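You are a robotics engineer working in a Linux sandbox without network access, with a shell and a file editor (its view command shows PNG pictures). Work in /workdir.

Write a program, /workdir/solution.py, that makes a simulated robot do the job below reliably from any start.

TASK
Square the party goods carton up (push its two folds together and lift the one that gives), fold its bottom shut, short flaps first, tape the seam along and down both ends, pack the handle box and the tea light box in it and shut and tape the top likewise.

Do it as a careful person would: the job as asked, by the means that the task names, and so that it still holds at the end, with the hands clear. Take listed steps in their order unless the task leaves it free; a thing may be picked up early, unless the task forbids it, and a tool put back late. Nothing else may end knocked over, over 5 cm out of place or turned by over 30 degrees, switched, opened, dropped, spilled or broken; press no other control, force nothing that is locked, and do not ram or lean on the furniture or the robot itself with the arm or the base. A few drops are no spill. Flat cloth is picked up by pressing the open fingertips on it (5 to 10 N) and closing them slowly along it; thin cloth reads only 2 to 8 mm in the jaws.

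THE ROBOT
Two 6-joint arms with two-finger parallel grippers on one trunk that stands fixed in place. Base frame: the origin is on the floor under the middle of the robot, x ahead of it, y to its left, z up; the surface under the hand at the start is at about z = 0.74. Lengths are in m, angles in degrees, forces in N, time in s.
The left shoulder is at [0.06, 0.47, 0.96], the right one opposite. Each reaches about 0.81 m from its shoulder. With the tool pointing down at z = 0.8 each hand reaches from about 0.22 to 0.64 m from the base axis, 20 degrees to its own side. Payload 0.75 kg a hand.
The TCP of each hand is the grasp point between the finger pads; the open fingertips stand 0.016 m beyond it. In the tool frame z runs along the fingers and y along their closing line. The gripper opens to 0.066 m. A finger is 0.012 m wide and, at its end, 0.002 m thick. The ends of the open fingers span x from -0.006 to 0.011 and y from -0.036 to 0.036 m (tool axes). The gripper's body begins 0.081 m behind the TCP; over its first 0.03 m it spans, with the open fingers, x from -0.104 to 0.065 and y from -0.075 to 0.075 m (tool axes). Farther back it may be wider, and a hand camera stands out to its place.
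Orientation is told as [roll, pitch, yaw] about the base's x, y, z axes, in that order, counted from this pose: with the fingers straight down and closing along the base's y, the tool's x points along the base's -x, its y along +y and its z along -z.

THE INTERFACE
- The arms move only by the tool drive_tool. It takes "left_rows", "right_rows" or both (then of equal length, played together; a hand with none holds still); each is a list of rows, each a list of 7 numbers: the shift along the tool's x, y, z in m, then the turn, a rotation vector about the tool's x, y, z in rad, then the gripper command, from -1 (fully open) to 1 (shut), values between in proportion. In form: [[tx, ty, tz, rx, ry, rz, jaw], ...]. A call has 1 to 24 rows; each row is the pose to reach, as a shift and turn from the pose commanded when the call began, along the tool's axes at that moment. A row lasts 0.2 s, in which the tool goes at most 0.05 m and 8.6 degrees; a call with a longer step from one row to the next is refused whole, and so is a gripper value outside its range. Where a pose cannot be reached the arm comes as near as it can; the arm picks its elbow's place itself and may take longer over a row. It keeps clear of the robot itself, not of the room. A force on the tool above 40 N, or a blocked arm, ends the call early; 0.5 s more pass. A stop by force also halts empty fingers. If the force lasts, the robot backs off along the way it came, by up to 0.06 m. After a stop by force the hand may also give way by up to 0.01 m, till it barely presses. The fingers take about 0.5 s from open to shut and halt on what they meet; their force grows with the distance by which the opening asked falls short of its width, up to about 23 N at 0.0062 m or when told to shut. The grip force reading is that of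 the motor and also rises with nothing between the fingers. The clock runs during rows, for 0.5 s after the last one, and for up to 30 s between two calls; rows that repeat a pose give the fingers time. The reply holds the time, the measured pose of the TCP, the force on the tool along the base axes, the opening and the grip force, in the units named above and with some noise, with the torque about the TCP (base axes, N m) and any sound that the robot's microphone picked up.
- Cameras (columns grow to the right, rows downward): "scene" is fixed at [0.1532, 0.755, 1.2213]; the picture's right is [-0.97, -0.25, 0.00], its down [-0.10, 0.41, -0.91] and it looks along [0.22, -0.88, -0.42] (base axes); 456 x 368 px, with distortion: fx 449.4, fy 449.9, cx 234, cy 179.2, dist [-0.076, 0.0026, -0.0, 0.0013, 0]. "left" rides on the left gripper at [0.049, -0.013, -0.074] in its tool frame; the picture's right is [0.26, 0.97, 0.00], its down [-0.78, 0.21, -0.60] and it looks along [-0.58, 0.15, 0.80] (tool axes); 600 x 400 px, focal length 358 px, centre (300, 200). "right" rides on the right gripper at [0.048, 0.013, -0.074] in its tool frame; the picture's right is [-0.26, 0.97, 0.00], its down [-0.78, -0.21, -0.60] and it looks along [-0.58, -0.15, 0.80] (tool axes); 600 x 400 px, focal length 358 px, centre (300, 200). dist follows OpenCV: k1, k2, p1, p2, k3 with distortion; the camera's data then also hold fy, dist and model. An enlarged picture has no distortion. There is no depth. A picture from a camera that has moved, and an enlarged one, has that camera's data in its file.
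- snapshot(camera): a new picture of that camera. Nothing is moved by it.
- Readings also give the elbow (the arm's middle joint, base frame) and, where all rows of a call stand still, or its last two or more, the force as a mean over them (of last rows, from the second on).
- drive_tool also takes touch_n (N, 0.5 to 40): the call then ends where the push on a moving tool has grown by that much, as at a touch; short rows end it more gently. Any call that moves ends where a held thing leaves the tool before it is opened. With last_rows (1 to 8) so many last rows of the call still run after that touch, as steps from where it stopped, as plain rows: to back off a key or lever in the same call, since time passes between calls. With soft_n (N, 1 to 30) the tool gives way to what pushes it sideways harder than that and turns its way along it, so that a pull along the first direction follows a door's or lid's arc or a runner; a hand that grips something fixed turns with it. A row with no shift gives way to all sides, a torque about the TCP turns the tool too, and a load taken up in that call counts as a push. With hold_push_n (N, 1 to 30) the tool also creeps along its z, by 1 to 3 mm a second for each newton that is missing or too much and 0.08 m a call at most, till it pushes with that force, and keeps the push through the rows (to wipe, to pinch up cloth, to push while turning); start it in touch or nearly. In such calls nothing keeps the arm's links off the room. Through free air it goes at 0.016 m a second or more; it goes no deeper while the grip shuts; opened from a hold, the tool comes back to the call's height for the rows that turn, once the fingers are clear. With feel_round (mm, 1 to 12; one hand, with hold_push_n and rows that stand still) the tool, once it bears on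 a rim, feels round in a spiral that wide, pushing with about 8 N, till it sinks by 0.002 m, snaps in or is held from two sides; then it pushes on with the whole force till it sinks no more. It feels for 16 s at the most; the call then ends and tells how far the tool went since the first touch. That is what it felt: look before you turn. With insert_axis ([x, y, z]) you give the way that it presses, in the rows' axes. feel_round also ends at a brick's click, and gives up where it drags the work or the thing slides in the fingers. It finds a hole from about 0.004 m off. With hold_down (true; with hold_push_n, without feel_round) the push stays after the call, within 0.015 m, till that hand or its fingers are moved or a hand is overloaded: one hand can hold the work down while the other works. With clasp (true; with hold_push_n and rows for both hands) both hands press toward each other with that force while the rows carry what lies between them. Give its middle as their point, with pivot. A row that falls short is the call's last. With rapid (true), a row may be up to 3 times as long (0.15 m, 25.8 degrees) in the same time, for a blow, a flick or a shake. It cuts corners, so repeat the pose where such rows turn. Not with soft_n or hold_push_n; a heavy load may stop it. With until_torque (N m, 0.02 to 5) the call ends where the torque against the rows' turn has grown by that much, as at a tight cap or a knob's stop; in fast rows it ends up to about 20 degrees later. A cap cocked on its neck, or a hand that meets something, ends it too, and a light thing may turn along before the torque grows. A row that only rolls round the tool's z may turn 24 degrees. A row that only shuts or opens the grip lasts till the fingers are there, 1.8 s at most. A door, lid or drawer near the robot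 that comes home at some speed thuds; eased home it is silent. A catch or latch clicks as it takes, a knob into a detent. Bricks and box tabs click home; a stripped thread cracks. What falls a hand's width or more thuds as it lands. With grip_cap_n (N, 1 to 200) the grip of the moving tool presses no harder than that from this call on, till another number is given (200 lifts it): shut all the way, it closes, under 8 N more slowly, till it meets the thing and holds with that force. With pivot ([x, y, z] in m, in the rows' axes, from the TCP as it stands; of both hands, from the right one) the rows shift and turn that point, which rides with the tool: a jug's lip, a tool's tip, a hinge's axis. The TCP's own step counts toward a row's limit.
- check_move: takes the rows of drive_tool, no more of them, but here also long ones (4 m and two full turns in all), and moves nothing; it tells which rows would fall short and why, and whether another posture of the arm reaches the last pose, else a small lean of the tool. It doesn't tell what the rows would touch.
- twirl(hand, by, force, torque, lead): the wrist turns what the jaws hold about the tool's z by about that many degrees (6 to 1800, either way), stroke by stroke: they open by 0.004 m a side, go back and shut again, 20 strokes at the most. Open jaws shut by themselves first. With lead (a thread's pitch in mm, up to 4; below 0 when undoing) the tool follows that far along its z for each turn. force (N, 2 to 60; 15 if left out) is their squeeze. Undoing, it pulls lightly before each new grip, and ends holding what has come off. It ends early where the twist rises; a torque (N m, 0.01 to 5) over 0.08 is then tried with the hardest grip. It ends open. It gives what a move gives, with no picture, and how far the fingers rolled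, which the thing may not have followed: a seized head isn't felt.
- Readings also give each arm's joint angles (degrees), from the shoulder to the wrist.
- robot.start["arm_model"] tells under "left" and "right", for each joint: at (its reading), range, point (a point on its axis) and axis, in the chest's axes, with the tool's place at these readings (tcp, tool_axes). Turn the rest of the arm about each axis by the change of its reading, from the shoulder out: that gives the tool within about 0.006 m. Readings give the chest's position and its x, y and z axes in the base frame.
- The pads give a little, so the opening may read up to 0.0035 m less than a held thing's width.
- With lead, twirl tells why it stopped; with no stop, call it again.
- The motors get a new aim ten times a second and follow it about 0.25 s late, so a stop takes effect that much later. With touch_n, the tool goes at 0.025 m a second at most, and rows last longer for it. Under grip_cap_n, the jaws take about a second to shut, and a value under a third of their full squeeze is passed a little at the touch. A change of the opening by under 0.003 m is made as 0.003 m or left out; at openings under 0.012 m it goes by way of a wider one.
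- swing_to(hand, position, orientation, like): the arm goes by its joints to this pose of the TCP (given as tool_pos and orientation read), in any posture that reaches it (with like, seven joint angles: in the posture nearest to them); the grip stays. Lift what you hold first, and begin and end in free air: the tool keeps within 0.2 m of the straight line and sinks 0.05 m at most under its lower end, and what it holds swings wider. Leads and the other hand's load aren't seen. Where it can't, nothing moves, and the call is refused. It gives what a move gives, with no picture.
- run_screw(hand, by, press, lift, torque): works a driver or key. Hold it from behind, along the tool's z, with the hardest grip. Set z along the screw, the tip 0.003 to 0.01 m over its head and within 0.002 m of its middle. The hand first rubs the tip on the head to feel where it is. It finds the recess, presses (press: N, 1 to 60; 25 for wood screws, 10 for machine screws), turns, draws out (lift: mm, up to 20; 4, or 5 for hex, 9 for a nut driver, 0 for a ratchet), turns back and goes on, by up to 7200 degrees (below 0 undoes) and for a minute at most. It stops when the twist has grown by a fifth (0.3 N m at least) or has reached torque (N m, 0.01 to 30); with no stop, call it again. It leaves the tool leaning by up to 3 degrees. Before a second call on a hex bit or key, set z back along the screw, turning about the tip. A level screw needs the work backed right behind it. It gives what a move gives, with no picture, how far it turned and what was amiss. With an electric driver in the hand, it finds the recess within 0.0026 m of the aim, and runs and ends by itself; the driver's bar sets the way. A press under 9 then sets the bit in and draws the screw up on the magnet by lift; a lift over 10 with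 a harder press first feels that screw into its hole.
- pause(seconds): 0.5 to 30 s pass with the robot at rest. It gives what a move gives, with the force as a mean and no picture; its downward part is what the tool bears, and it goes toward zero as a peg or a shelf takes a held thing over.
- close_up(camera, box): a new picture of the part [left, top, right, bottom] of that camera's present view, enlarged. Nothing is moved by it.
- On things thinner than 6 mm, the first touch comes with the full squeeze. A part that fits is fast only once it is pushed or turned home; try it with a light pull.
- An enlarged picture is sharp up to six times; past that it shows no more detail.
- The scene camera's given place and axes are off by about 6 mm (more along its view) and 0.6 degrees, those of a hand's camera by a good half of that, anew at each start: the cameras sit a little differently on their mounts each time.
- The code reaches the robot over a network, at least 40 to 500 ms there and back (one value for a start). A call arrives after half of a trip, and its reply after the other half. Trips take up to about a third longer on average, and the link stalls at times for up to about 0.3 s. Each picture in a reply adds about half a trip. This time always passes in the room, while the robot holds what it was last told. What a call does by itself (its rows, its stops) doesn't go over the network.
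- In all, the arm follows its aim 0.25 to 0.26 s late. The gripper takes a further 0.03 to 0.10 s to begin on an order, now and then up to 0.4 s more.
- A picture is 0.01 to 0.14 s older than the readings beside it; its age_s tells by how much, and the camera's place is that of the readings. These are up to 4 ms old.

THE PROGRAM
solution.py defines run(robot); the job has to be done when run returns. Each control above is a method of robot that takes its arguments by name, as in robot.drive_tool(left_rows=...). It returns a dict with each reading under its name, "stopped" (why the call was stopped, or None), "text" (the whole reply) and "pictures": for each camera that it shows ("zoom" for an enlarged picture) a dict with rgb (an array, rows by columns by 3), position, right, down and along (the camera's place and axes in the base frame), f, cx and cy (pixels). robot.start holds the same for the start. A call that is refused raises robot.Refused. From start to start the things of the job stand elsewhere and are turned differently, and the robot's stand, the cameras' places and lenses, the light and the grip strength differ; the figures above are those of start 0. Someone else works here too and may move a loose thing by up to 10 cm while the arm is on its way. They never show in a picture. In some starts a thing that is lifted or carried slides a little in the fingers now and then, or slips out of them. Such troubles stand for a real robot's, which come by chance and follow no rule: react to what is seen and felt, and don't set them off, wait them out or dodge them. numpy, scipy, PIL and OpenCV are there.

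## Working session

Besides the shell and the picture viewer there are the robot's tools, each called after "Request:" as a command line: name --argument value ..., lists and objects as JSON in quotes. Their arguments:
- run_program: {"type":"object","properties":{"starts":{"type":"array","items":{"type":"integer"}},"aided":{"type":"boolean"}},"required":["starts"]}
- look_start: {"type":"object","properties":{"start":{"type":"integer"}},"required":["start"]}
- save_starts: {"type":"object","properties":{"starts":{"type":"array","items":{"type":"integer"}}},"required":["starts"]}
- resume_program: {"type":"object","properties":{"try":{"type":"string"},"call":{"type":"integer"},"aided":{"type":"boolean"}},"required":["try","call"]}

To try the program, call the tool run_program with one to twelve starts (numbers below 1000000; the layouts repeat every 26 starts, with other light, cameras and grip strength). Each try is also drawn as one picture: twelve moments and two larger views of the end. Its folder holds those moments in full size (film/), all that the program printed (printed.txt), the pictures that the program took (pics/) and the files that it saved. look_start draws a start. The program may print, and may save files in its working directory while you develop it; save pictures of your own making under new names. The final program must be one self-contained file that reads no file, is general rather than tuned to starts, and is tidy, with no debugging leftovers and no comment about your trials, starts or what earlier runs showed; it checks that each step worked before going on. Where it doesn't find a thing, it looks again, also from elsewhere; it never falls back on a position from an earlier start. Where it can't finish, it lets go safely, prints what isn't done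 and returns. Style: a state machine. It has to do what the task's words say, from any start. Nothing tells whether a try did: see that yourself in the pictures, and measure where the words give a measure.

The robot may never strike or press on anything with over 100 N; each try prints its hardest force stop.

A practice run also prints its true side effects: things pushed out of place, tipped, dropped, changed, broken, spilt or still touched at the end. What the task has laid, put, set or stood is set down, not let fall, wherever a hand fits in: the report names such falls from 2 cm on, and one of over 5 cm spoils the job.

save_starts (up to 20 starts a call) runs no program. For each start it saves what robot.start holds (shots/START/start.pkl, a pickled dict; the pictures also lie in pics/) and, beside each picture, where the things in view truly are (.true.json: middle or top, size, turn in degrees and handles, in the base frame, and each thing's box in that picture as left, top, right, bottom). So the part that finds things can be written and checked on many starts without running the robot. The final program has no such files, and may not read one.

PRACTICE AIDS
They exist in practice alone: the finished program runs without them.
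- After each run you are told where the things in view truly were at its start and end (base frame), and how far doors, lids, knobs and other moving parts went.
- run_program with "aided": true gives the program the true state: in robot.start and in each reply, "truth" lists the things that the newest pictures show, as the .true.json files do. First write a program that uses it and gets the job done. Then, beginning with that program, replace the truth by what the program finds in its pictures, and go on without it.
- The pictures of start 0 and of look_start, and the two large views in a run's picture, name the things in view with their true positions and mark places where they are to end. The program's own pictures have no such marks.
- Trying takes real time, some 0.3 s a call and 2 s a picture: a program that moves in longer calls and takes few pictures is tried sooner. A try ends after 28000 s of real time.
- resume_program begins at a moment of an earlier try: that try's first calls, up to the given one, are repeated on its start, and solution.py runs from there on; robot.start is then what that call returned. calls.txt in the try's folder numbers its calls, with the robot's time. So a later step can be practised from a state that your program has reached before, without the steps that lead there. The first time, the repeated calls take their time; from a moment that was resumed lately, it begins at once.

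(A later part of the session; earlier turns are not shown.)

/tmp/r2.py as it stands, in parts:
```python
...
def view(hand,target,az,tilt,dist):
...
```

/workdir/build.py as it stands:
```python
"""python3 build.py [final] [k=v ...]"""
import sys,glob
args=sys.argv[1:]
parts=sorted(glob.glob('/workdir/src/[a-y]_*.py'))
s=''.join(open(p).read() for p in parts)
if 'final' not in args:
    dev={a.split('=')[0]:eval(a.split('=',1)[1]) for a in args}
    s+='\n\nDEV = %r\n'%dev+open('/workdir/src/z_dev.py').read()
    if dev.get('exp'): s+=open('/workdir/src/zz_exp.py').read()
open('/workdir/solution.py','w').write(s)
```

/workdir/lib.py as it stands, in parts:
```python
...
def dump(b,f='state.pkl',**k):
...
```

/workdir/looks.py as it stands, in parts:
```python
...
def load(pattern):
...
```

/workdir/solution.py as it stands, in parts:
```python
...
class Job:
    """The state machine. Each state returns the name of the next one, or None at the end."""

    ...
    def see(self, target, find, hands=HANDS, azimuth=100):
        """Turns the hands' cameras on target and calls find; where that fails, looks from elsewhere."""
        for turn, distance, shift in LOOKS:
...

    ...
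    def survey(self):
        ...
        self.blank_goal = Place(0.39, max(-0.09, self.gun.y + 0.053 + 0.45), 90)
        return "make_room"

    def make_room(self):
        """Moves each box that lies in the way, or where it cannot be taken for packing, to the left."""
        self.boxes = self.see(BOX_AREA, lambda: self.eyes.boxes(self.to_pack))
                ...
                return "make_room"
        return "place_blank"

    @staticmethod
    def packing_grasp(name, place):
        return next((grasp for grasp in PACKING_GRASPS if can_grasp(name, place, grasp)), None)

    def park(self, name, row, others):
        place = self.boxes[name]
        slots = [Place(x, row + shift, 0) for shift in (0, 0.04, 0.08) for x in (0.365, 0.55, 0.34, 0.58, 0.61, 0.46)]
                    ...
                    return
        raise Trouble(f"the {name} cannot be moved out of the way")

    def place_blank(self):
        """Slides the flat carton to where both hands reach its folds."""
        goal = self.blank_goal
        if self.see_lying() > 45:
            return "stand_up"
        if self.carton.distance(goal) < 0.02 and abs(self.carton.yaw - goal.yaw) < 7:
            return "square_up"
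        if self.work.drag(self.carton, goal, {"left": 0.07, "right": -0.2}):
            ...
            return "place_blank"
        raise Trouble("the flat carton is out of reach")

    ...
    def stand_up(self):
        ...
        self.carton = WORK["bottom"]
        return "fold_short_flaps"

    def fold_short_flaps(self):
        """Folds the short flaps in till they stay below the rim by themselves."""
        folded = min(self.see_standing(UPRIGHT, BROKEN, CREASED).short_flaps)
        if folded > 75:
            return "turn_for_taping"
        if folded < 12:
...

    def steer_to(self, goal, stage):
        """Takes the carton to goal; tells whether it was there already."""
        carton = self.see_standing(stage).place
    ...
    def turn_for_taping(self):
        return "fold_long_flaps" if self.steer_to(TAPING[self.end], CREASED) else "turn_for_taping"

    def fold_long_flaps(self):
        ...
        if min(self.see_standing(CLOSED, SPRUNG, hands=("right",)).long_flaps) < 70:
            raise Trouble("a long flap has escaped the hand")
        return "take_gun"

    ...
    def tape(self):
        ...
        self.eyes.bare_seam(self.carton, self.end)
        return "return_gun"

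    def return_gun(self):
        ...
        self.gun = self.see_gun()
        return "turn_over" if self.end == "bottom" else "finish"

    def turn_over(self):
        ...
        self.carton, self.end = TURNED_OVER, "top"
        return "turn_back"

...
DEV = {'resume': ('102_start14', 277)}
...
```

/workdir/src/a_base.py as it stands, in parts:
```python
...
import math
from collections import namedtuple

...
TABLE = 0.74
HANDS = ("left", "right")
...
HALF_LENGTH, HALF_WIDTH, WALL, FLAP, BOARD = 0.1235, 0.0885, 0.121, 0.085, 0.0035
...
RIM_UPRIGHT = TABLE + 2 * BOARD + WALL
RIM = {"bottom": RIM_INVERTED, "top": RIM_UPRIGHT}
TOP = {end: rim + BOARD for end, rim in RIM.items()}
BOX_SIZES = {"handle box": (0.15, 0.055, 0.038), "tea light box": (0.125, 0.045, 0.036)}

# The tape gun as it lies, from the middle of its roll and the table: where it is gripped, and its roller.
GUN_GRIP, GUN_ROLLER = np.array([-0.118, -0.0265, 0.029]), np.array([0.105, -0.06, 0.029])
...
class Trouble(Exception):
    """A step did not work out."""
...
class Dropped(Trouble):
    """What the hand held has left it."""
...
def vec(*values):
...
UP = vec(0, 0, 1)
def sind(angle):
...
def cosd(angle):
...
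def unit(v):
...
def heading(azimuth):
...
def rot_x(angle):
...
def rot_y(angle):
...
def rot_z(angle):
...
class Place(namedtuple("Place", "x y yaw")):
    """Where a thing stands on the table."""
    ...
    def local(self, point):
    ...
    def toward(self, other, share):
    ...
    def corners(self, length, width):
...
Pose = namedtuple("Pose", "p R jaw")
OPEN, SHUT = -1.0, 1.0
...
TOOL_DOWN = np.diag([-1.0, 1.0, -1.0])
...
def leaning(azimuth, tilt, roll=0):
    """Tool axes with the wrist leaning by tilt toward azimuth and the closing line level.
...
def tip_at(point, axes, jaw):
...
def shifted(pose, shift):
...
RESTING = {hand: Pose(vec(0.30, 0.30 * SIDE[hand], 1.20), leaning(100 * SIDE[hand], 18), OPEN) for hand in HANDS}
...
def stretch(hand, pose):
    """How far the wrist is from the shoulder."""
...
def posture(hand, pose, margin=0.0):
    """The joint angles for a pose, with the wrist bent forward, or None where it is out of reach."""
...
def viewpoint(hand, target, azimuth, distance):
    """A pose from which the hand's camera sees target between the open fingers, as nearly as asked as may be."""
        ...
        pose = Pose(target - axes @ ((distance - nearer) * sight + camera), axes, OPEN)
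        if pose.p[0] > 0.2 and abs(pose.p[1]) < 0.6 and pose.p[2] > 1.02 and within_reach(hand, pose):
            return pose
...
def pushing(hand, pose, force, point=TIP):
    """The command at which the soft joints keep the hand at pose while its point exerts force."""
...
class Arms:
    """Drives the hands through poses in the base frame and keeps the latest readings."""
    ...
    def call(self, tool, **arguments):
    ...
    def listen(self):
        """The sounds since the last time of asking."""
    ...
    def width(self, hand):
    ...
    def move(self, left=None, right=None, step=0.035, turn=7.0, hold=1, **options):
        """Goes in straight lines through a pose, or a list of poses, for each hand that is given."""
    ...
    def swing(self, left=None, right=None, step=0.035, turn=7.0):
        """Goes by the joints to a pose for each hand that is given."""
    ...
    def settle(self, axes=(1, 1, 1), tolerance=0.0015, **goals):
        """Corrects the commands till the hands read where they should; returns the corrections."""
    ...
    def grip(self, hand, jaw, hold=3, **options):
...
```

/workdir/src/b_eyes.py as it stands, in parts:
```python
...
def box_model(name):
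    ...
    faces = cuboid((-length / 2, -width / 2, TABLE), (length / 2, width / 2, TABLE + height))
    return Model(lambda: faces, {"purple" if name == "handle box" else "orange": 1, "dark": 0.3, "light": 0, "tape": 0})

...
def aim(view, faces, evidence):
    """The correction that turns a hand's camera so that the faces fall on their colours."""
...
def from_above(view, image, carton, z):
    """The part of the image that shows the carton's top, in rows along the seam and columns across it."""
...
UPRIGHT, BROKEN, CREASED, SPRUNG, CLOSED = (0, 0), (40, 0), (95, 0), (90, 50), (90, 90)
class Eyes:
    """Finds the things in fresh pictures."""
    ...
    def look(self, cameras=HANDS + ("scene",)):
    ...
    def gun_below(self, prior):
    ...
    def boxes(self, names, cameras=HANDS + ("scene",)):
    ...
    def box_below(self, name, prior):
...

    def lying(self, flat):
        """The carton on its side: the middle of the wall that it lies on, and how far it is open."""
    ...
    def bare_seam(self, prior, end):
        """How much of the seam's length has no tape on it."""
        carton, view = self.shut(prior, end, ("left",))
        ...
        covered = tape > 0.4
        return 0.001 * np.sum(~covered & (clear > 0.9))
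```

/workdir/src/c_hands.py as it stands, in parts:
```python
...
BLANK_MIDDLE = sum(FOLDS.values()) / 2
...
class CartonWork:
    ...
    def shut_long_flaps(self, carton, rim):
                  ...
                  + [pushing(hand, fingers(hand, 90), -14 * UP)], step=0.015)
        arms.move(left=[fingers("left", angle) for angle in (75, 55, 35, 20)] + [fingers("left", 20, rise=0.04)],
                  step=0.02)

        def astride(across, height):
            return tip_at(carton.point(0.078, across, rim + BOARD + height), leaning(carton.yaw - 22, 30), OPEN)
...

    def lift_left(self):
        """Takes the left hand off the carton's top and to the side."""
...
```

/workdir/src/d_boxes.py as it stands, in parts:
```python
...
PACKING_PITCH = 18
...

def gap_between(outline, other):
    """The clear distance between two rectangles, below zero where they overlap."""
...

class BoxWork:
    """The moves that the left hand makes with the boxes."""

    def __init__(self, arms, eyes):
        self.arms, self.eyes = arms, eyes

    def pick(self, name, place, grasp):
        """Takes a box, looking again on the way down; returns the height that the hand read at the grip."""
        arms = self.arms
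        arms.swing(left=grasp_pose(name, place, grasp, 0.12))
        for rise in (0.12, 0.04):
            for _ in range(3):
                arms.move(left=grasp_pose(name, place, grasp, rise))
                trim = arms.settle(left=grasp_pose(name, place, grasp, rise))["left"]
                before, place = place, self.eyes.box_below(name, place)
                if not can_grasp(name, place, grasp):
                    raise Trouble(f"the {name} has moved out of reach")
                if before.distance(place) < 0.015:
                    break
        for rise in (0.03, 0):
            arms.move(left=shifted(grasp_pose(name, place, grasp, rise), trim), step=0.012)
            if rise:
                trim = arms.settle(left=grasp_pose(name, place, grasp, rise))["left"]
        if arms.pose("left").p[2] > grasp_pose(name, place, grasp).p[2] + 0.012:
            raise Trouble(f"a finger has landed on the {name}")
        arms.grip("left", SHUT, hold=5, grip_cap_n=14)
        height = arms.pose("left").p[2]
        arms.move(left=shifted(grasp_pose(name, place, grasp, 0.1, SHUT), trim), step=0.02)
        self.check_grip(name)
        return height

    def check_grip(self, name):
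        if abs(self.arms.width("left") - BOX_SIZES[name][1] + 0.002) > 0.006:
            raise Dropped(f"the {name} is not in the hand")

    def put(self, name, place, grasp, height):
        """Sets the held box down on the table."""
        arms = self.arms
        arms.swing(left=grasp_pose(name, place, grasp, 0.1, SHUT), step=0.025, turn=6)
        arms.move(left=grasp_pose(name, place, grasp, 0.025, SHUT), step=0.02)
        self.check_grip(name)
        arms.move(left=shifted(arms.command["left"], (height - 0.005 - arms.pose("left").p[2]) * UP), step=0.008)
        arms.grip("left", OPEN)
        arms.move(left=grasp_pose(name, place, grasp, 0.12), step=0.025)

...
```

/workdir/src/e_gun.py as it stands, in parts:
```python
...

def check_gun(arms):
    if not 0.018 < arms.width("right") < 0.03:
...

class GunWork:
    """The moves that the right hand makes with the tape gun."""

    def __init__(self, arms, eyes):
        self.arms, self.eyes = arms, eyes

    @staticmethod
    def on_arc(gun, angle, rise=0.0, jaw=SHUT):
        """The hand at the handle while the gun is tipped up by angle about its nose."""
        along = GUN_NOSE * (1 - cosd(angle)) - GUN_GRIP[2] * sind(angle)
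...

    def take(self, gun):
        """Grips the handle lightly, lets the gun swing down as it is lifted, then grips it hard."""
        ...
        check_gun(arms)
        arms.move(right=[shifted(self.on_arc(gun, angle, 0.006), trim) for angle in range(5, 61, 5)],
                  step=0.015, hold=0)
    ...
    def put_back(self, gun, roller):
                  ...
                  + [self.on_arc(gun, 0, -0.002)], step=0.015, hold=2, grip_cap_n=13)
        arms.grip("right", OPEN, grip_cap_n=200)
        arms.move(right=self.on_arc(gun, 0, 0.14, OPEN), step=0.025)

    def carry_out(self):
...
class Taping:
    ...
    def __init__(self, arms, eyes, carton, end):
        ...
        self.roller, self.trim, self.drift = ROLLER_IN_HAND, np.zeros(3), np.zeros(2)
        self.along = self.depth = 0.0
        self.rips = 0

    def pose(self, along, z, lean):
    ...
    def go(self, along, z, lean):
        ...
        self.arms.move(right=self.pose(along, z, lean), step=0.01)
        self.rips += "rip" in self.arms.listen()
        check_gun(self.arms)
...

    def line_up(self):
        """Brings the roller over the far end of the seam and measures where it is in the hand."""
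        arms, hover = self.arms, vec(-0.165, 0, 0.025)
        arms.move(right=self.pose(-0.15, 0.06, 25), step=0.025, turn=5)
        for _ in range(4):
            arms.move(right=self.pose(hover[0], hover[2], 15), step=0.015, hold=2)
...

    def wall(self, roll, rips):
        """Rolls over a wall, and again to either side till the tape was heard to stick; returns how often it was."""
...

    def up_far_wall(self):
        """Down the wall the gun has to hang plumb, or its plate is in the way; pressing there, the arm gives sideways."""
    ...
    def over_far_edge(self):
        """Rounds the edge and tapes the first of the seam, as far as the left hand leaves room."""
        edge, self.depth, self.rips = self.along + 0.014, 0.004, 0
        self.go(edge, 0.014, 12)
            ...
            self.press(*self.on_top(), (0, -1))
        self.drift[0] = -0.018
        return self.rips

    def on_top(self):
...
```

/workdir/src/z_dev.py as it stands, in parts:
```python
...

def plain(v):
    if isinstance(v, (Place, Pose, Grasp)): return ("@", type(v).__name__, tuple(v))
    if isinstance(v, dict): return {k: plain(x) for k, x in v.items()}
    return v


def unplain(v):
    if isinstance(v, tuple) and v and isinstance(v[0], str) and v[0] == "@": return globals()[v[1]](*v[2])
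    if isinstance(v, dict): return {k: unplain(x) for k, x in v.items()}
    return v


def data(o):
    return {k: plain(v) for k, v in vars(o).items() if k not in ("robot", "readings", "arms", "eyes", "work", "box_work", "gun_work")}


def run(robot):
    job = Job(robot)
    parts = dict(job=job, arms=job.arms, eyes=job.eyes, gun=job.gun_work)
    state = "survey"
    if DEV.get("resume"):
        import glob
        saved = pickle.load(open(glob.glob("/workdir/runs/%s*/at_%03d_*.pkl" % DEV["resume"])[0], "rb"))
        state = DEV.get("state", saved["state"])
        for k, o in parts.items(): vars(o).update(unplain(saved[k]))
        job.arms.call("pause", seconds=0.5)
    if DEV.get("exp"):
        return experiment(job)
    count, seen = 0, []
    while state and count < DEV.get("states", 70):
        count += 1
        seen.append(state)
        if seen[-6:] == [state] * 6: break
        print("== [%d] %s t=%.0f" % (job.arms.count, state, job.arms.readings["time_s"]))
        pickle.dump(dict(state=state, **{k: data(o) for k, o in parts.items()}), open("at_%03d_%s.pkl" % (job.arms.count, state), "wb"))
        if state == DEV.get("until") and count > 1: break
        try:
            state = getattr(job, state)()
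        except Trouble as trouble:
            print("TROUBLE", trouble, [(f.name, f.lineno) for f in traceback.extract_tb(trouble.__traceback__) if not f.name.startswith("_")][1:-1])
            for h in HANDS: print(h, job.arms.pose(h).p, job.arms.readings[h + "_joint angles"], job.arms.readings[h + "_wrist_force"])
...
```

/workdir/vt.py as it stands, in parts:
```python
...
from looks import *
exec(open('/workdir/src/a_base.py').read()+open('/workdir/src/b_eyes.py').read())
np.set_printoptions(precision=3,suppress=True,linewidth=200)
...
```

View /workdir/view/a.png

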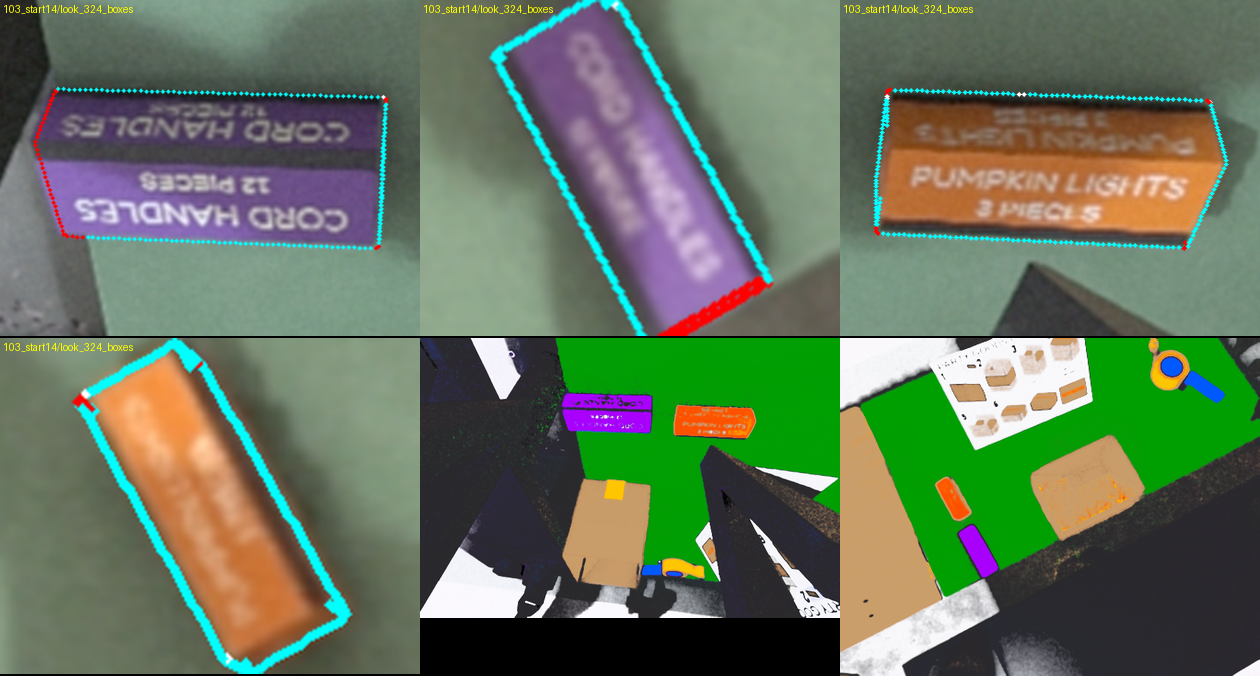

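```bash
cd /workdir; cp -r src /tmp/src_ctx11; python3 - <<'E'
def sub(p,old,new,cnt=1):
    s=open(p).read(); assert s.count(old)>=1,(p,old); open(p,'w').write(s.replace(old,new))
def between(p,a,b,new):
    s=open(p).read(); i=s.index(a); j=s.index(b,i) if b else len(s); open(p,'w').write(s[:i]+new+s[j:])
sub('src/a_base.py','pose.p[0] > 0.2 and','pose.p[0] > 0.22 and')
sub('src/a_base.py','from collections import namedtuple','from collections import Counter, namedtuple')
open('src/a_base.py','a').write('''
    def retreat(self, hands=HANDS):
        """Lets go, draws the hands back along their fingers and lifts them clear of everything on the table."""
        for hand in hands:
            if self.width(hand) < 0.064 and self.width(hand) > 0.001:
                self.grip(hand, OPEN, grip_cap_n=200)
        for rise in (0.0, 0.1, 0.2, 0.3):
            goals = {}
            for hand in hands:
                pose = self.pose(hand, self.command[hand].jaw)
                back = shifted(pose, min(0.1, 1.08 - pose.p[2]) * UP if rise else -0.04 * pose.R[:, 2])
                if pose.p[2] < 1.05 and posture(hand, back) is not None:
                    goals[hand] = back
            if goals:
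                self.move(**goals, step=0.02)
        self.swing(**{hand: RESTING[hand] for hand in hands})
''')
between('src/c_hands.py','''        def astride(across, height):''','''    def lift_left(self):''','''        self.hold_seam(carton, rim + BOARD)
        arms.move(right=[fingers("right", 90, rise=0.02), fingers("right", 30, 0.08, rise=0.02),
                         fingers("right", -45, 0.09, rise=0.06)], step=0.02)

    def hold_seam(self, carton, top):
        """Brings the left hand down astride the near end of the seam, taking the left flap along."""
        arms = self.arms

        def astride(across, height):
            return tip_at(carton.point(0.078, across, top + height), leaning(carton.yaw - 22, 30), OPEN)

        arms.swing(left=astride(-0.05, 0.10))
        arms.move(left=astride(-0.04, 0.06))
        trim = arms.settle(axes=(1, 1, 0), left=astride(-0.04, 0.06))["left"]
        arms.move(left=[shifted(astride(*stage), trim) for stage in ((-0.02, 0.04), (-0.008, 0.025), (0, 0.008))],
                  step=0.012)
        arms.move(left=pushing("left", shifted(astride(0, 0), trim), -13 * UP), step=0.01)

''')
sub('src/c_hands.py','''rise=0.04)],
                  step=0.02)

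        self.hold_seam''','''rise=0.04)],
                  step=0.02)
        self.hold_seam''')
sub('src/d_boxes.py','''        if abs(self.arms.width("left") - BOX_SIZES[name][1] + 0.002) > 0.006:''','''        if not 0.03 < self.arms.width("left") < BOX_SIZES[name][1] + 0.006:''')
sub('src/d_boxes.py','''        arms.grip("left", OPEN)
        arms.move(left=shifted(at(floor + 0.11, lean, OPEN), trim), step=0.015, hold=0)''','''        self.check_grip(name)
        arms.grip("left", OPEN)
        arms.move(left=shifted(at(floor + 0.11, lean, OPEN), trim), step=0.015, hold=0)''')
g='src/e_gun.py'
sub(g,'''        self.along = self.depth = 0.0
        self.rips = 0
''','''        self.along = self.depth = 0.0
        self.part, self.rips = "far", Counter()
''')
sub(g,'''self.rips += "rip" in self.arms.listen()''','''self.rips[self.part] += "rip" in self.arms.listen()''')
sub(g,'''        arms, hover = self.arms, vec(-0.165, 0, 0.025)
''','''        arms, hover = self.arms, vec(-0.165, 0, 0.025)
        self.trim, self.drift = np.zeros(3), np.zeros(2)
''')
between(g,'    def wall(self, roll, rips):','    def up_far_wall','''    def wall(self, part, roll):
        """Rolls over a wall, and again to either side till the tape was heard to stick there."""
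        self.part, start, best = part, self.drift[1], (-1, None)
        for shift in (0, 0.013, -0.013, 0.026, -0.026):
            before, self.drift[1] = self.rips[part], start + shift
            roll()
            best = max(best, (self.rips[part] - before, self.drift[1]), key=lambda pair: pair[0])
            if self.rips[part] >= 3 or (self.rips[part] == 2 and shift < 0):
                break
        self.drift[1] = best[1]

''')
sub(g,'''edge, self.depth, self.rips = self.along + 0.014, 0.004, 0''','''edge, self.depth, self.part = self.along + 0.014, 0.004, "top"''')
sub(g,'''        self.drift[0] = -0.018
        return self.rips
''','''        self.drift[0] = -0.018
''')
open(g,'a').write('''
    def withdraw(self):
        """Takes the gun off the carton from wherever it is."""
        hand, (along, _, z) = self.arms.pose("right", SHUT), self.read()
        aside = shifted(hand, (z < 0.01) * math.copysign(0.03, along) * heading(self.carton.yaw))
        path = [pose for pose in (aside, shifted(aside, max(0, 0.06 - z) * UP)) if posture("right", pose) is not None]
        self.arms.move(right=path + [self.pose(np.clip(along, -0.15, 0.05), 0.1, 30)], step=0.015, turn=5)
''')
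sub('src/b_eyes.py','''    def lying(self, flat):''','''    def packed(self, name, carton):
        """Whether the left hand, from above, sees the box's colour in the carton."""
        (view,), (length, width, height) = self.look(("left",)), BOX_SIZES[name]
        colour = from_above(view, view.shares[BOX_COLOURS[name]], carton, TABLE + 2 * BOARD + height)
        print("      colour area", round(colour.sum() * 0.001 * 0.0005 / (length * width), 2))
        return colour.sum() * 0.001 * 0.0005 > 0.2 * length * width

    def lying(self, flat):''')
sub('src/b_eyes.py','''{"purple" if name == "handle box" else "orange": 1, "dark"''','''{BOX_COLOURS[name]: 1, "dark"''')
sub('src/a_base.py','''"tea light box": (0.125, 0.045, 0.036)}
''','''"tea light box": (0.125, 0.045, 0.036)}
BOX_COLOURS = {"handle box": "purple", "tea light box": "orange"}
''')
E
cat > src/f_job.py <<'E'


# ---------------------------------------------------------------------------- the job

WORK = {"bottom": Place(0.395, -0.045, 90), "top": Place(0.365, -0.045, 90)}
TAPING = {"bottom": Place(0.365, -0.125, 167), "top": Place(0.39, -0.11, 167)}
TURNED_OVER = Place(0.365, -0.125, 177)
GUN_AREA, BLANK_AREA, BOX_AREA = vec(0.47, -0.61, TABLE), vec(0.40, -0.22, TABLE), vec(0.45, 0.14, TABLE)
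LOOKS = ((0, 0.56, vec(0, 0, 0)), (25, 0.6, vec(-0.02, 0.05, 0)), (-25, 0.52, vec(0.04, -0.05, 0)))
OPENINGS = (0.020, 0.0165, 0.0235)
STEPS = ("square the carton up", "fold the bottom shut", "tape the bottom", "pack the handle box",
         "pack the tea light box", "fold the top shut", "tape the top", "put the tape gun back")
MOST_VISITS, MOST_TROUBLES, MOST_PASSES = 9, 12, 3


class Job:
    """The state machine. Each state returns the name of the next one, or None at the end."""

    def __init__(self, robot):
        self.arms = Arms(robot)
        self.eyes = Eyes(self.arms)
        self.work = CartonWork(self.arms)
        self.box_work = BoxWork(self.arms, self.eyes)
        self.gun_work = GunWork(self.arms, self.eyes)
        self.taping = None
        self.end = "bottom"
        self.carton = self.gun = self.gun_home = self.blank_goal = None
        self.boxes, self.parked = {}, set()
        self.done, self.visits = set(), Counter()
        self.state = self.failed = "survey"

    def run(self):
        while self.state:
            self.step()
        missing = [step for step in STEPS if step not in self.done]
        print("Not done: " + "; ".join(missing) if missing else "The carton is packed, shut and taped.")

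    def step(self):
        state = self.state
        self.visits[self.end, state] += 1
        if self.visited(state) > (MOST_TROUBLES if state == "recover" else MOST_VISITS):
            self.state = "give_up"
            return
        try:
            self.state = getattr(self, state)()
        except Trouble as trouble:
            print(f"{state}: {trouble}")
            self.failed = self.failed if state == "recover" else state
            self.state = None if state == "give_up" else "recover"

    def visited(self, state):
        return self.visits[self.end, state]

    def to_pack(self):
        return [name for name in BOX_SIZES if "pack the " + name not in self.done]

    # ------------------------------------------------------------------------ looking

    def see(self, target, find, hands=HANDS, azimuth=100):
        """Turns the hands' cameras on target and calls find; where that fails, looks from elsewhere."""
        for turn, distance, shift in LOOKS:
            self.arms.swing(**{hand: viewpoint(hand, target + shift, azimuth + turn, distance) for hand in hands})
            try:
                return find()
            except Unseen as unseen:
                last = unseen
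        raise last

    def see_gun(self):
        self.gun = self.see(self.gun.point(-0.03, z=TABLE) if self.gun else GUN_AREA, self.eyes.gun, ("right",), -125)
        return self.gun

    def see_box(self, name):
        self.boxes.update(self.see(self.boxes[name].point(z=TABLE),
                                   lambda: self.eyes.boxes([name], ("left", "scene")), ("left",)))
        return self.boxes[name]

    def see_lying(self):
        target = self.carton.point(-0.05, z=TABLE + 0.04) if self.carton else BLANK_AREA
        self.carton, opening = self.see(target, lambda: self.eyes.lying(flat=not self.visited("square_up")))
        return opening

    def see_standing(self, *stages, hands=HANDS):
        seen = self.see(self.carton.point(z=RIM[self.end] - 0.06),
                        lambda: self.eyes.standing(self.carton, self.end, stages, hands + ("scene",)), hands)
        self.carton = seen.place
        return seen

    # ------------------------------------------------------------------------ making ready

    def survey(self):
        self.gun_home = self.see_gun()
        self.blank_goal = Place(0.39, max(-0.09, self.gun.y + 0.503), 90)
        return "make_room"

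    def make_room(self):
        """Moves each box that lies in the way, or where it cannot be taken for packing, to the left."""
        self.boxes = self.see(BOX_AREA, lambda: self.eyes.boxes(BOX_SIZES))
        for name in sorted(self.boxes, key=lambda name: self.boxes[name].x):
            room = self.outline(name)[:, 1].min() - self.blank_goal.y
            if room < (0.235 if name in self.parked else 0.26) or not packing_grasp(name, self.boxes[name]):
                self.park(name)
                return "make_room"
        return "place_blank"

    def outline(self, name):
        return self.boxes[name].corners(*BOX_SIZES[name][:2])

    def park(self, name):
        place, others = self.boxes[name], [self.outline(other) for other in self.to_pack() if other != name]
        slots = [Place(x, self.blank_goal.y + y, 0) for y in (0.305, 0.345, 0.385)
                 for x in (0.365, 0.55, 0.34, 0.58, 0.61, 0.46)]
        slots = [slot for slot in slots if packing_grasp(name, slot)
                 and all(gap_between(slot.corners(*BOX_SIZES[name][:2]), other) > 0.03 for other in others)]
        for grasp in (grasp for grasp in ANY_GRASP if can_grasp(name, place, grasp)):
            for slot, turn in itertools.product(slots, (0, 180)):
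                slot, level = slot._replace(yaw=turn), grasp._replace(roll=0)
                if can_grasp(name, slot, level):
                    print("park", name, place, grasp, slot)
                    self.box_work.pick(name, place, grasp)
                    self.box_work.put(slot, level)
                    self.boxes[name] = slot
                    self.parked.add(name)
                    return
        raise Trouble(f"the {name} cannot be moved out of the way")

    def place_blank(self):
        """Slides the flat carton to where both hands reach its folds."""
        goal = self.blank_goal
        if self.see_lying() > 45:
            return "stand_up"
        if self.carton.distance(goal) < 0.02 and abs(self.carton.yaw - goal.yaw) < 7:
            return "square_up"
        if self.work.drag(self.carton, goal, {"left": 0.07, "right": -0.2}):
            self.carton = goal
            return "place_blank"
        nearer = Place(min(self.carton.x, goal.x), goal.y, self.carton.yaw)
        if self.work.drag(self.carton, nearer, {"right": BLANK_MIDDLE}):
            self.carton = nearer
            return "place_blank"
        raise Trouble("the flat carton is out of reach")

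    # ------------------------------------------------------------------------ shaping the carton

    def square_up(self):
        self.work.raise_fold(self.carton, OPENINGS[(self.visited("square_up") - 1) % len(OPENINGS)])
        return "stand_up"

    def stand_up(self):
        """Rolls the opened carton off its side, so that it stands with its bottom up."""
        opening = self.see_lying()
        if opening < 45:
            return "place_blank"
        self.done.add("square the carton up")
        middle = Place(*self.carton.point(-HALF_WIDTH * cosd(opening))[:2], self.carton.yaw)
        self.work.roll(middle, WORK["bottom"], STAND_UP)
        self.carton = WORK["bottom"]
        return "fold_short_flaps"

    def fold_short_flaps(self):
        """Folds the short flaps in till they stay below the rim by themselves."""
        folded = min(self.see_standing(UPRIGHT, BROKEN, CREASED).short_flaps)
        if folded > 75:
            return "turn_for_taping"
        if folded < 20 and self.visited("fold_short_flaps") % 2:
            self.work.break_short_flaps(self.carton, RIM[self.end])
        else:
            self.work.crease_short_flaps(self.carton, RIM[self.end])
        return "fold_short_flaps"

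    def steer_to(self, goal, stage):
        """Takes the carton to goal; tells whether it was there already."""
        carton = self.see_standing(stage).place
        if carton.distance(goal) < 0.015 and abs(carton.yaw - goal.yaw) < 6:
            return True
        self.work.steer(carton, goal, RIM[self.end])
        self.carton = goal
        return False

    def turn_for_taping(self):
        return "fold_long_flaps" if self.steer_to(TAPING[self.end], CREASED) else "turn_for_taping"

    def fold_long_flaps(self):
        if self.visited("fold_long_flaps") > 1:
            self.see_standing(CREASED, SPRUNG)
        self.work.shut_long_flaps(self.carton, RIM[self.end])
        if min(self.see_standing(CLOSED, SPRUNG, hands=("right",)).long_flaps) < 70:
            raise Trouble("a long flap has escaped the hand")
        self.done.add(f"fold the {self.end} shut")
        return "take_gun"

    # ------------------------------------------------------------------------ taping

    def take_gun(self):
        self.gun = self.gun_work.take(self.see_gun())
        if "put the tape gun back" in self.done or self.taping is None:
            self.gun_home = self.gun
        self.done.discard("put the tape gun back")
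        if self.taping is None or self.taping.end != self.end:
            self.taping = Taping(self.arms, self.eyes, self.carton, self.end)
        self.gun_work.carry_out()
        return "tape_far_end"

    def tape_far_end(self):
        """Tapes up the far wall and on to the seam, till the tape holds the flaps for the left hand."""
        taping = self.taping
        taping.line_up(self.carton)
        self.carton = taping.carton
        taping.wall("far", taping.up_far_wall)
        taping.over_far_edge()
        if not taping.rips["top"]:
            raise Trouble("the tape has not stuck on the seam")
        return "tape_seam"

    def tape_seam(self):
        self.work.lift_left()
        self.work.watch_from_left(self.carton, TOP[self.end])
        self.taping.watch()
        self.taping.roll_to(0.025, watched=True)
        self.work.steady(self.carton, TOP[self.end])
        self.taping.roll_to(0.085)
        return "tape_near_end"

    def tape_near_end(self):
        self.taping.off_near_edge()
        self.taping.wall("near", self.taping.down_near_wall)
        self.taping.cut()
        return "check_tape"

    def check_tape(self):
        """The seam has to look taped, and the tape must have been heard to stick on both walls."""
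        self.work.lift_left()
        self.work.watch_from_left(self.carton, TOP[self.end])
        self.carton, bare = self.eyes.bare_seam(self.carton, self.end)
        print("rips", dict(self.taping.rips))
        if bare < 0.008 and min(self.taping.rips["far"], self.taping.rips["near"]) >= 2:
            self.done.add(f"tape the {self.end}")
        elif self.visited("check_tape") < MOST_PASSES:
            return "hold_seam"
        return "return_gun"

    def hold_seam(self):
        """Puts the left hand back astride the seam for another run of the gun."""
        self.arms.move(right=SKEWED, step=0.025, turn=5)
        self.see_standing(CLOSED, hands=("left",))
        self.work.hold_seam(self.carton, TOP[self.end])
        return "tape_far_end"

    def return_gun(self):
        self.gun_work.carry_back()
        self.gun_work.put_back(self.gun_home, self.taping.roller)
        self.gun = self.gun_home
        return "check_gun_home"

    def check_gun_home(self):
        gun = self.see_gun()
        if gun.distance(self.gun_home) < 0.04 and abs(gun.yaw - self.gun_home.yaw) < 22:
            self.done.add("put the tape gun back")
        elif self.visited("check_gun_home") < MOST_PASSES:
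            self.gun_work.slide(gun, self.gun_home)
            return "check_gun_home"
        return "turn_over" if self.end == "bottom" else "finish"

    # ------------------------------------------------------------------------ packing

    def turn_over(self):
        self.work.roll(self.see_standing(CLOSED, SPRUNG).place, TURNED_OVER, TURN_OVER)
        self.carton, self.end = TURNED_OVER, "top"
        return "turn_back"

    def turn_back(self):
        return "pack" if self.steer_to(WORK["top"], UPRIGHT) else "turn_back"

    def pack(self):
        name = self.to_pack()[0]
        carton, place = self.see_standing(UPRIGHT).place, self.see_box(name)
        if not packing_grasp(name, place):
            self.park(name)
            return "pack"
        self.box_work.pick(name, place, packing_grasp(name, place))
        self.box_work.pack(carton, 20 if len(self.to_pack()) == 2 else -15)
        return "check_packed"

    def check_packed(self):
        name = self.to_pack()[0]
        self.box_work.look_into(self.carton)
        if self.eyes.packed(name, self.carton):
            self.done.add("pack the " + name)
        return "pack" if self.to_pack() else "fold_short_flaps"

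    def finish(self):
        if min(self.see_standing(CLOSED, SPRUNG).long_flaps) < 70:
            self.done -= {"fold the top shut", "tape the top"}
        return None

    # ------------------------------------------------------------------------ when something goes wrong

    def recover(self):
        """Frees the hands and names the state that takes the failed one up again."""
        self.box_work.set_down()
        if self.failed not in GUN_STATES:
            self.arms.retreat()
            return RESUMING.get(self.failed, self.failed)
        taped = self.taping is not None and self.taping.end == self.end and self.taping.rips["top"] > 0
        if self.failed == "take_gun" or not holds_gun(self.arms):
            self.gun_work.lay_down()
            self.arms.retreat(("right",))
            return "check_gun_home" if self.failed == "return_gun" else "take_gun"
        if self.failed == "return_gun":
            return "return_gun"
        self.taping.withdraw()
        if self.failed == "tape_far_end" or not taped:
            return "tape_far_end"
        self.work.lift_left()
        return "hold_seam"

    def give_up(self):
        self.box_work.set_down()
        if holds_gun(self.arms) and self.taping:
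            self.taping.withdraw()
            self.return_gun()
        self.arms.retreat()
        return None


GUN_STATES = ("take_gun", "tape_far_end", "tape_seam", "tape_near_end", "check_tape", "hold_seam", "return_gun")
RESUMING = {"square_up": "place_blank", "pack": "check_packed"}


def run(robot):
    Job(robot).run()
E
python3 - <<'E'
import os; os.chdir('/workdir')
def sub(p,old,new,cnt=1):
    s=open(p).read(); assert s.count(old)>=1,(p,old); open(p,'w').write(s.replace(old,new))
def between(p,a,b,new):
    s=open(p).read(); i=s.index(a); j=s.index(b,i) if b else len(s); open(p,'w').write(s[:i]+new+s[j:])
d='src/d_boxes.py'
sub(d,'''def gap_between(''','''def packing_grasp(name, place):
    return next((grasp for grasp in PACKING_GRASPS if can_grasp(name, place, grasp)), None)


def gap_between(''')
between(d,'class BoxWork:',None,'''class BoxWork:
    """The moves that the left hand makes with the boxes."""

    def __init__(self, arms, eyes):
        self.arms, self.eyes = arms, eyes
        self.name = self.taken_from = self.height = None

    def pick(self, name, place, grasp):
        """Takes a box, looking again on the way down, and notes the height that the hand reads at the grip."""
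        arms = self.arms
        arms.swing(left=grasp_pose(name, place, grasp, 0.12))
        for rise in (0.12, 0.04):
            for _ in range(3):
                arms.move(left=grasp_pose(name, place, grasp, rise))
                trim = arms.settle(left=grasp_pose(name, place, grasp, rise))["left"]
                before, place = place, self.eyes.box_below(name, place)
                if not can_grasp(name, place, grasp):
                    raise Trouble(f"the {name} has moved out of reach")
                if before.distance(place) < 0.015:
                    break
        for rise in (0.03, 0):
            arms.move(left=shifted(grasp_pose(name, place, grasp, rise), trim), step=0.012)
            if rise:
                trim = arms.settle(left=grasp_pose(name, place, grasp, rise))["left"]
        if arms.pose("left").p[2] > grasp_pose(name, place, grasp).p[2] + 0.012:
            raise Trouble(f"a finger has landed on the {name}")
        arms.grip("left", SHUT, hold=5, grip_cap_n=14)
        self.name, self.taken_from, self.height = name, (place, grasp), arms.pose("left").p[2]
        arms.move(left=shifted(grasp_pose(name, place, grasp, 0.1, SHUT), trim), step=0.02)
        self.check_grip()

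    def holds(self):
        return self.name is not None and 0.03 < self.arms.width("left") < BOX_SIZES[self.name][1] + 0.006

    def check_grip(self):
        if not self.holds():
            raise Dropped(f"the {self.name} is not in the hand")

    def release(self):
        self.arms.grip("left", OPEN)
        self.name = None

    def put(self, place, grasp):
        """Sets the held box down on the table."""
        arms, name = self.arms, self.name
        arms.swing(left=grasp_pose(name, place, grasp, 0.1, SHUT), step=0.025, turn=6)
        arms.move(left=grasp_pose(name, place, grasp, 0.025, SHUT), step=0.02)
        self.check_grip()
        arms.move(left=shifted(arms.command["left"], (self.height - 0.005 - arms.pose("left").p[2]) * UP), step=0.008)
        self.release()
        arms.move(left=grasp_pose(name, place, grasp, 0.12), step=0.025)

    def set_down(self):
        """Puts a box that is still in the hand back where it was taken."""
        if self.holds():
            place, grasp = self.taken_from
            hand = self.arms.pose("left", SHUT)
            if hand.p[1] < place.y - 0.05:
                hand = shifted(hand, max(0, RIM_UPRIGHT + FLAP + 0.06 - hand.p[2]) * UP)
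                self.arms.move(left=[hand, shifted(hand, vec(0, place.y - hand.p[1], 0))], step=0.02)
            self.put(place, grasp)
        self.name = None

    def pack(self, carton, lean):
        """Lowers the held box into the carton, leaning the hand so that the box goes to one side."""
        arms = self.arms
        floor = self.height + 2 * BOARD + BOX_SIZES[self.name][1] / 2 * abs(sind(lean))

        def at(z, lean, jaw=SHUT):
            axes = rot_z(carton.yaw + 180) @ rot_x(lean) @ rot_y(-PACKING_PITCH) @ TOOL_DOWN
            point = carton.point(0.018) + 0.09 * axes[:, 2]
            return Pose(vec(point[0], point[1], z), axes, jaw)

        over = at(RIM_UPRIGHT + FLAP + 0.06, 12)
        arms.swing(left=shifted(over, 0.29 * heading(carton.yaw)), step=0.025, turn=6)
        arms.move(left=over, step=0.025)
        trim = arms.settle(left=over)["left"]
        self.check_grip()
        arms.move(left=[shifted(at(floor + 0.16, 12), trim), shifted(at(floor + 0.11, lean), trim)], step=0.02)
        trim = arms.settle(left=at(floor + 0.11, lean))["left"]
        arms.move(left=shifted(at(floor + 0.03, lean), trim), step=0.015)
        arms.move(left=shifted(arms.command["left"], (floor - 0.008 - arms.pose("left").p[2]) * UP), step=0.008)
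        print("pack", self.name, arms.pose("left").p[2] - floor, carton.local(arms.pose("left").p))
        self.release()
        arms.move(left=shifted(at(floor + 0.11, lean, OPEN), trim), step=0.015, hold=0)
        arms.move(left=[at(floor + 0.16, 12, OPEN), over._replace(jaw=OPEN)], step=0.025)

    def look_into(self, carton):
        sight, camera = unit(vec(-0.47, 0.12, 0.88)), vec(0.049, -0.013, -0.074)
        axes = leaning(carton.yaw, 32, 180)
        self.arms.swing(left=Pose(carton.point(z=TABLE) - axes @ (0.4 * sight + camera), axes, OPEN))
''')
g='src/e_gun.py'
between(g,'def check_gun(arms):','class GunWork','''def holds_gun(arms):
    return 0.018 < arms.width("right") < 0.03


def check_gun(arms):
    if not holds_gun(arms):
        raise Dropped("the tape gun is not in the hand")


''')
between(g,'    def take(self, gun):','        arms.move(right=[shifted(self.on_arc(gun, angle, 0.006), trim)','''    def grip_handle(self, gun):
        """Grips the lying gun's handle lightly; returns where the gun lies and the correction of the hand's aim."""
        arms = self.arms
        arms.swing(right=self.on_arc(gun, 0, 0.16, OPEN))
        for _ in range(3):
            arms.move(right=self.on_arc(gun, 0, 0.09, OPEN))
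            trim = arms.settle(right=self.on_arc(gun, 0, 0.09, OPEN))["right"]
            before, gun = gun, self.eyes.gun_below(gun)
            if before.distance(gun) < 0.015:
                break
        arms.move(right=[shifted(self.on_arc(gun, 0, rise, OPEN), trim) for rise in (0.05, -0.005)], step=0.015)
        arms.grip("right", SHUT, hold=6, grip_cap_n=13)
        self.lying = gun
        check_gun(arms)
        return gun, trim

    def take(self, gun):
        """Lifts the handle, so that the gun swings down in the light grip, then grips it hard."""
        arms = self.arms
        gun, trim = self.grip_handle(gun)
''')
sub(g,'''    def __init__(self, arms, eyes):
        self.arms, self.eyes = arms, eyes

    @staticmethod
    def on_arc''','''    def __init__(self, arms, eyes):
        self.arms, self.eyes = arms, eyes
        self.lying = None

    @staticmethod
    def on_arc''')
sub(g,'''        arms.grip("right", OPEN, grip_cap_n=200)
        arms.move(right=self.on_arc(gun, 0, 0.14, OPEN), step=0.025)
''','''        self.let_go(gun)

    def let_go(self, gun):
        self.arms.grip("right", OPEN, grip_cap_n=200)
        self.arms.move(right=self.on_arc(gun, 0, 0.14, OPEN), step=0.025)

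    def lay_down(self):
        """Lays the gun, if it is in the hand, where it was just taken."""
        if holds_gun(self.arms):
            self.put_back(self.lying, ROLLER_IN_HAND)

    def slide(self, gun, goal):
        """Slides the lying gun to goal by its handle."""
        gun, trim = self.grip_handle(gun)
        self.arms.grip("right", SHUT, grip_cap_n=200)
        self.arms.move(right=[shifted(self.on_arc(gun.toward(goal, share), 0, 0.002), trim)
                              for share in np.linspace(0, 1, 6)], step=0.012, turn=4)
        self.let_go(goal)
''')
sub(g,'''    def line_up(self):''','''    def line_up(self, carton):''')
sub(g,'''        self.trim, self.drift = np.zeros(3), np.zeros(2)
        arms.move''','''        self.carton, self.trim, self.drift = carton, np.zeros(3), np.zeros(2)
        arms.move''')
sub('src/b_eyes.py','''        """How much of the seam's length has no tape on it."""''','''        """The shut carton, and how much of its seam has no tape on it."""''')
sub('src/b_eyes.py','''        return 0.001 * np.sum(~covered & (clear > 0.9))''','''        return carton, 0.001 * np.sum(~covered & (clear > 0.9))''')
between('src/z_dev.py','def plain(v):',None,'''def plain(v):
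    if isinstance(v, (Place, Pose, Grasp)): return ("@", type(v).__name__, tuple(v))
    if isinstance(v, Taping): return ("#", data(v))
    if type(v) is dict: return {k: plain(x) for k, x in v.items()}
    if type(v) is tuple: return tuple(plain(x) for x in v)
    return v


def unplain(v, job=None):
    if isinstance(v, tuple) and v and isinstance(v[0], str) and v[0] == "@": return globals()[v[1]](*v[2])
    if isinstance(v, tuple) and v and isinstance(v[0], str) and v[0] == "#":
        t = Taping(job.arms, job.eyes, None, None); vars(t).update(unplain(v[1])); return t
    if type(v) is dict: return {k: unplain(x, job) for k, x in v.items()}
    if type(v) is tuple: return tuple(unplain(x, job) for x in v)
    return v


def data(o):
    return {k: plain(v) for k, v in vars(o).items() if k not in ("robot", "readings", "arms", "eyes", "work", "box_work", "gun_work")}


_init = Trouble.__init__
def _where(self, *args):
    _init(self, *args)
    if not isinstance(self, Unseen): print("   !!", args, [(f.name, f.lineno) for f in traceback.extract_stack() if f.filename.endswith("solution.py") and not f.name.startswith("_") and f.name not in ("run", "step", "move", "both")])
Trouble.__init__ = _where
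_print = print
def print(*args, **options):
    """Everything goes to log.txt; the reply gets only states and troubles."""
    if "file" in options: return _print(*args, **options)
    with open("log.txt", "a") as out: _print(*args, file=out)
    if DEV.get("loud") or not str(args[0]).startswith((" ", "==", "span", "flap", "gave", "park")): _print(*args)


def run(robot):
    job = Job(robot)
    parts = dict(job=job, arms=job.arms, eyes=job.eyes, gun=job.gun_work, box=job.box_work)
    if DEV.get("resume"):
        import glob
        saved = pickle.load(open(glob.glob("/workdir/runs/%s*/at_%03d_*.pkl" % DEV["resume"])[0], "rb"))
        for k, o in parts.items(): vars(o).update(unplain(saved.get(k, {}), job))
        job.state = DEV.get("state", saved["state"]); vars(job).pop("to_pack", None); job.done |= set(DEV.get("done", ()))
        job.arms.call("pause", seconds=0.5)
    if DEV.get("exp"):
        return experiment(job)
    count = troubles = 0
    while job.state and count < DEV.get("states", 150):
        count += 1
        print("== [%d] %s %s t=%.0f" % (job.arms.count, job.end, job.state, job.arms.readings["time_s"]))
        pickle.dump(dict(state=job.state, **{k: data(o) for k, o in parts.items()}), open("at_%03d_%s.pkl" % (job.arms.count, job.state), "wb"))
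        if job.state == DEV.get("until") and count > 1: break
        if job.state == "recover":
            for h in HANDS: print("  ", h, job.arms.pose(h).p, job.arms.readings[h + "_joint angles"], job.arms.readings[h + "_wrist_force"], job.arms.width(h))
            troubles += 1
            if troubles > DEV.get("troubles", 2): break
        job.step()
    print("END", job.end, job.state, [step for step in STEPS if step not in job.done])
''')
E
python3 build.py "resume=('103_start14',308)" loud=1 "done=('square the carton up','fold the bottom shut','tape the bottom','put the tape gun back')"; python3 -c "import solution"; cat > /tmp/chk.py <<'E'
import sys; sys.path.insert(0,'/workdir')
from solution import *
sight, camera = unit(vec(-0.47, 0.12, 0.88)), vec(0.049, -0.013, -0.074)
carton=WORK['top']
axes = leaning(carton.yaw, 32, 180); p=Pose(carton.point(z=TABLE) - axes @ (0.4 * sight + camera), axes, OPEN)
_print=__builtins__.print
_print(p.p, axes@sight, posture('left',p), stretch('left',p))
axes = rot_z(carton.yaw + 180) @ rot_x(12) @ rot_y(-PACKING_PITCH) @ TOOL_DOWN
point = carton.point(0.018) + 0.09 * axes[:, 2]; p=Pose(vec(point[0],point[1],RIM_UPRIGHT + FLAP + 0.06),axes,0); _print(p.p,axes@sight,posture('left',p), p.p+axes@camera)
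E
python3 /tmp/chk.py
```

```text
[ 0.3998 -0.0157  1.0475] [-0.1194 -0.0674 -0.9906] [ 48.1892  32.5094  50.5774  21.6632  73.1404 136.2471] 0.570715137375914
[ 0.3828 -0.0548  1.013 ] [ 0.2599 -0.7155 -0.6485] [ 58.5432  43.2385  34.966   -0.4309  80.2772 -33.3721] [0.3586 0.0147 1.0643]
```

```bash
cd /workdir; python3 - <<'E'
p='src/f_job.py'; s=open(p).read()
s=s.replace('''        self.gun = self.gun_work.take(self.see_gun())
        if "put the tape gun back" in self.done or self.taping is None:
            self.gun_home = self.gun
''','''        """The gun's home is where it was found, or where someone else has since moved it."""
        self.gun = self.gun_work.take(self.see_gun())
        if self.taping is None or ("put the tape gun back" in self.done and self.gun.distance(self.gun_home) > 0.05):
            self.gun_home = self.gun
''')
open(p,'w').write(s)
E
cat > sub.py <<'E'
import os; os.chdir('/workdir')
F=dict(a='src/a_base.py',b='src/b_eyes.py',c='src/c_hands.py',d='src/d_boxes.py',e='src/e_gun.py',f='src/f_job.py',z='src/z_dev.py')
def sub(p,old,new):
    p=F.get(p,p); s=open(p).read(); assert s.count(old)>=1,(p,old); open(p,'w').write(s.replace(old,new))
def between(p,a,b,new):
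    p=F.get(p,p); s=open(p).read(); i=s.index(a); j=s.index(b,i) if b else len(s); open(p,'w').write(s[:i]+new+s[j:])
E
python3 build.py "resume=('103_start14',308)" loud=1 "done=('square the carton up','fold the bottom shut','tape the bottom','put the tape gun back')"
```

```text
(no output)
```

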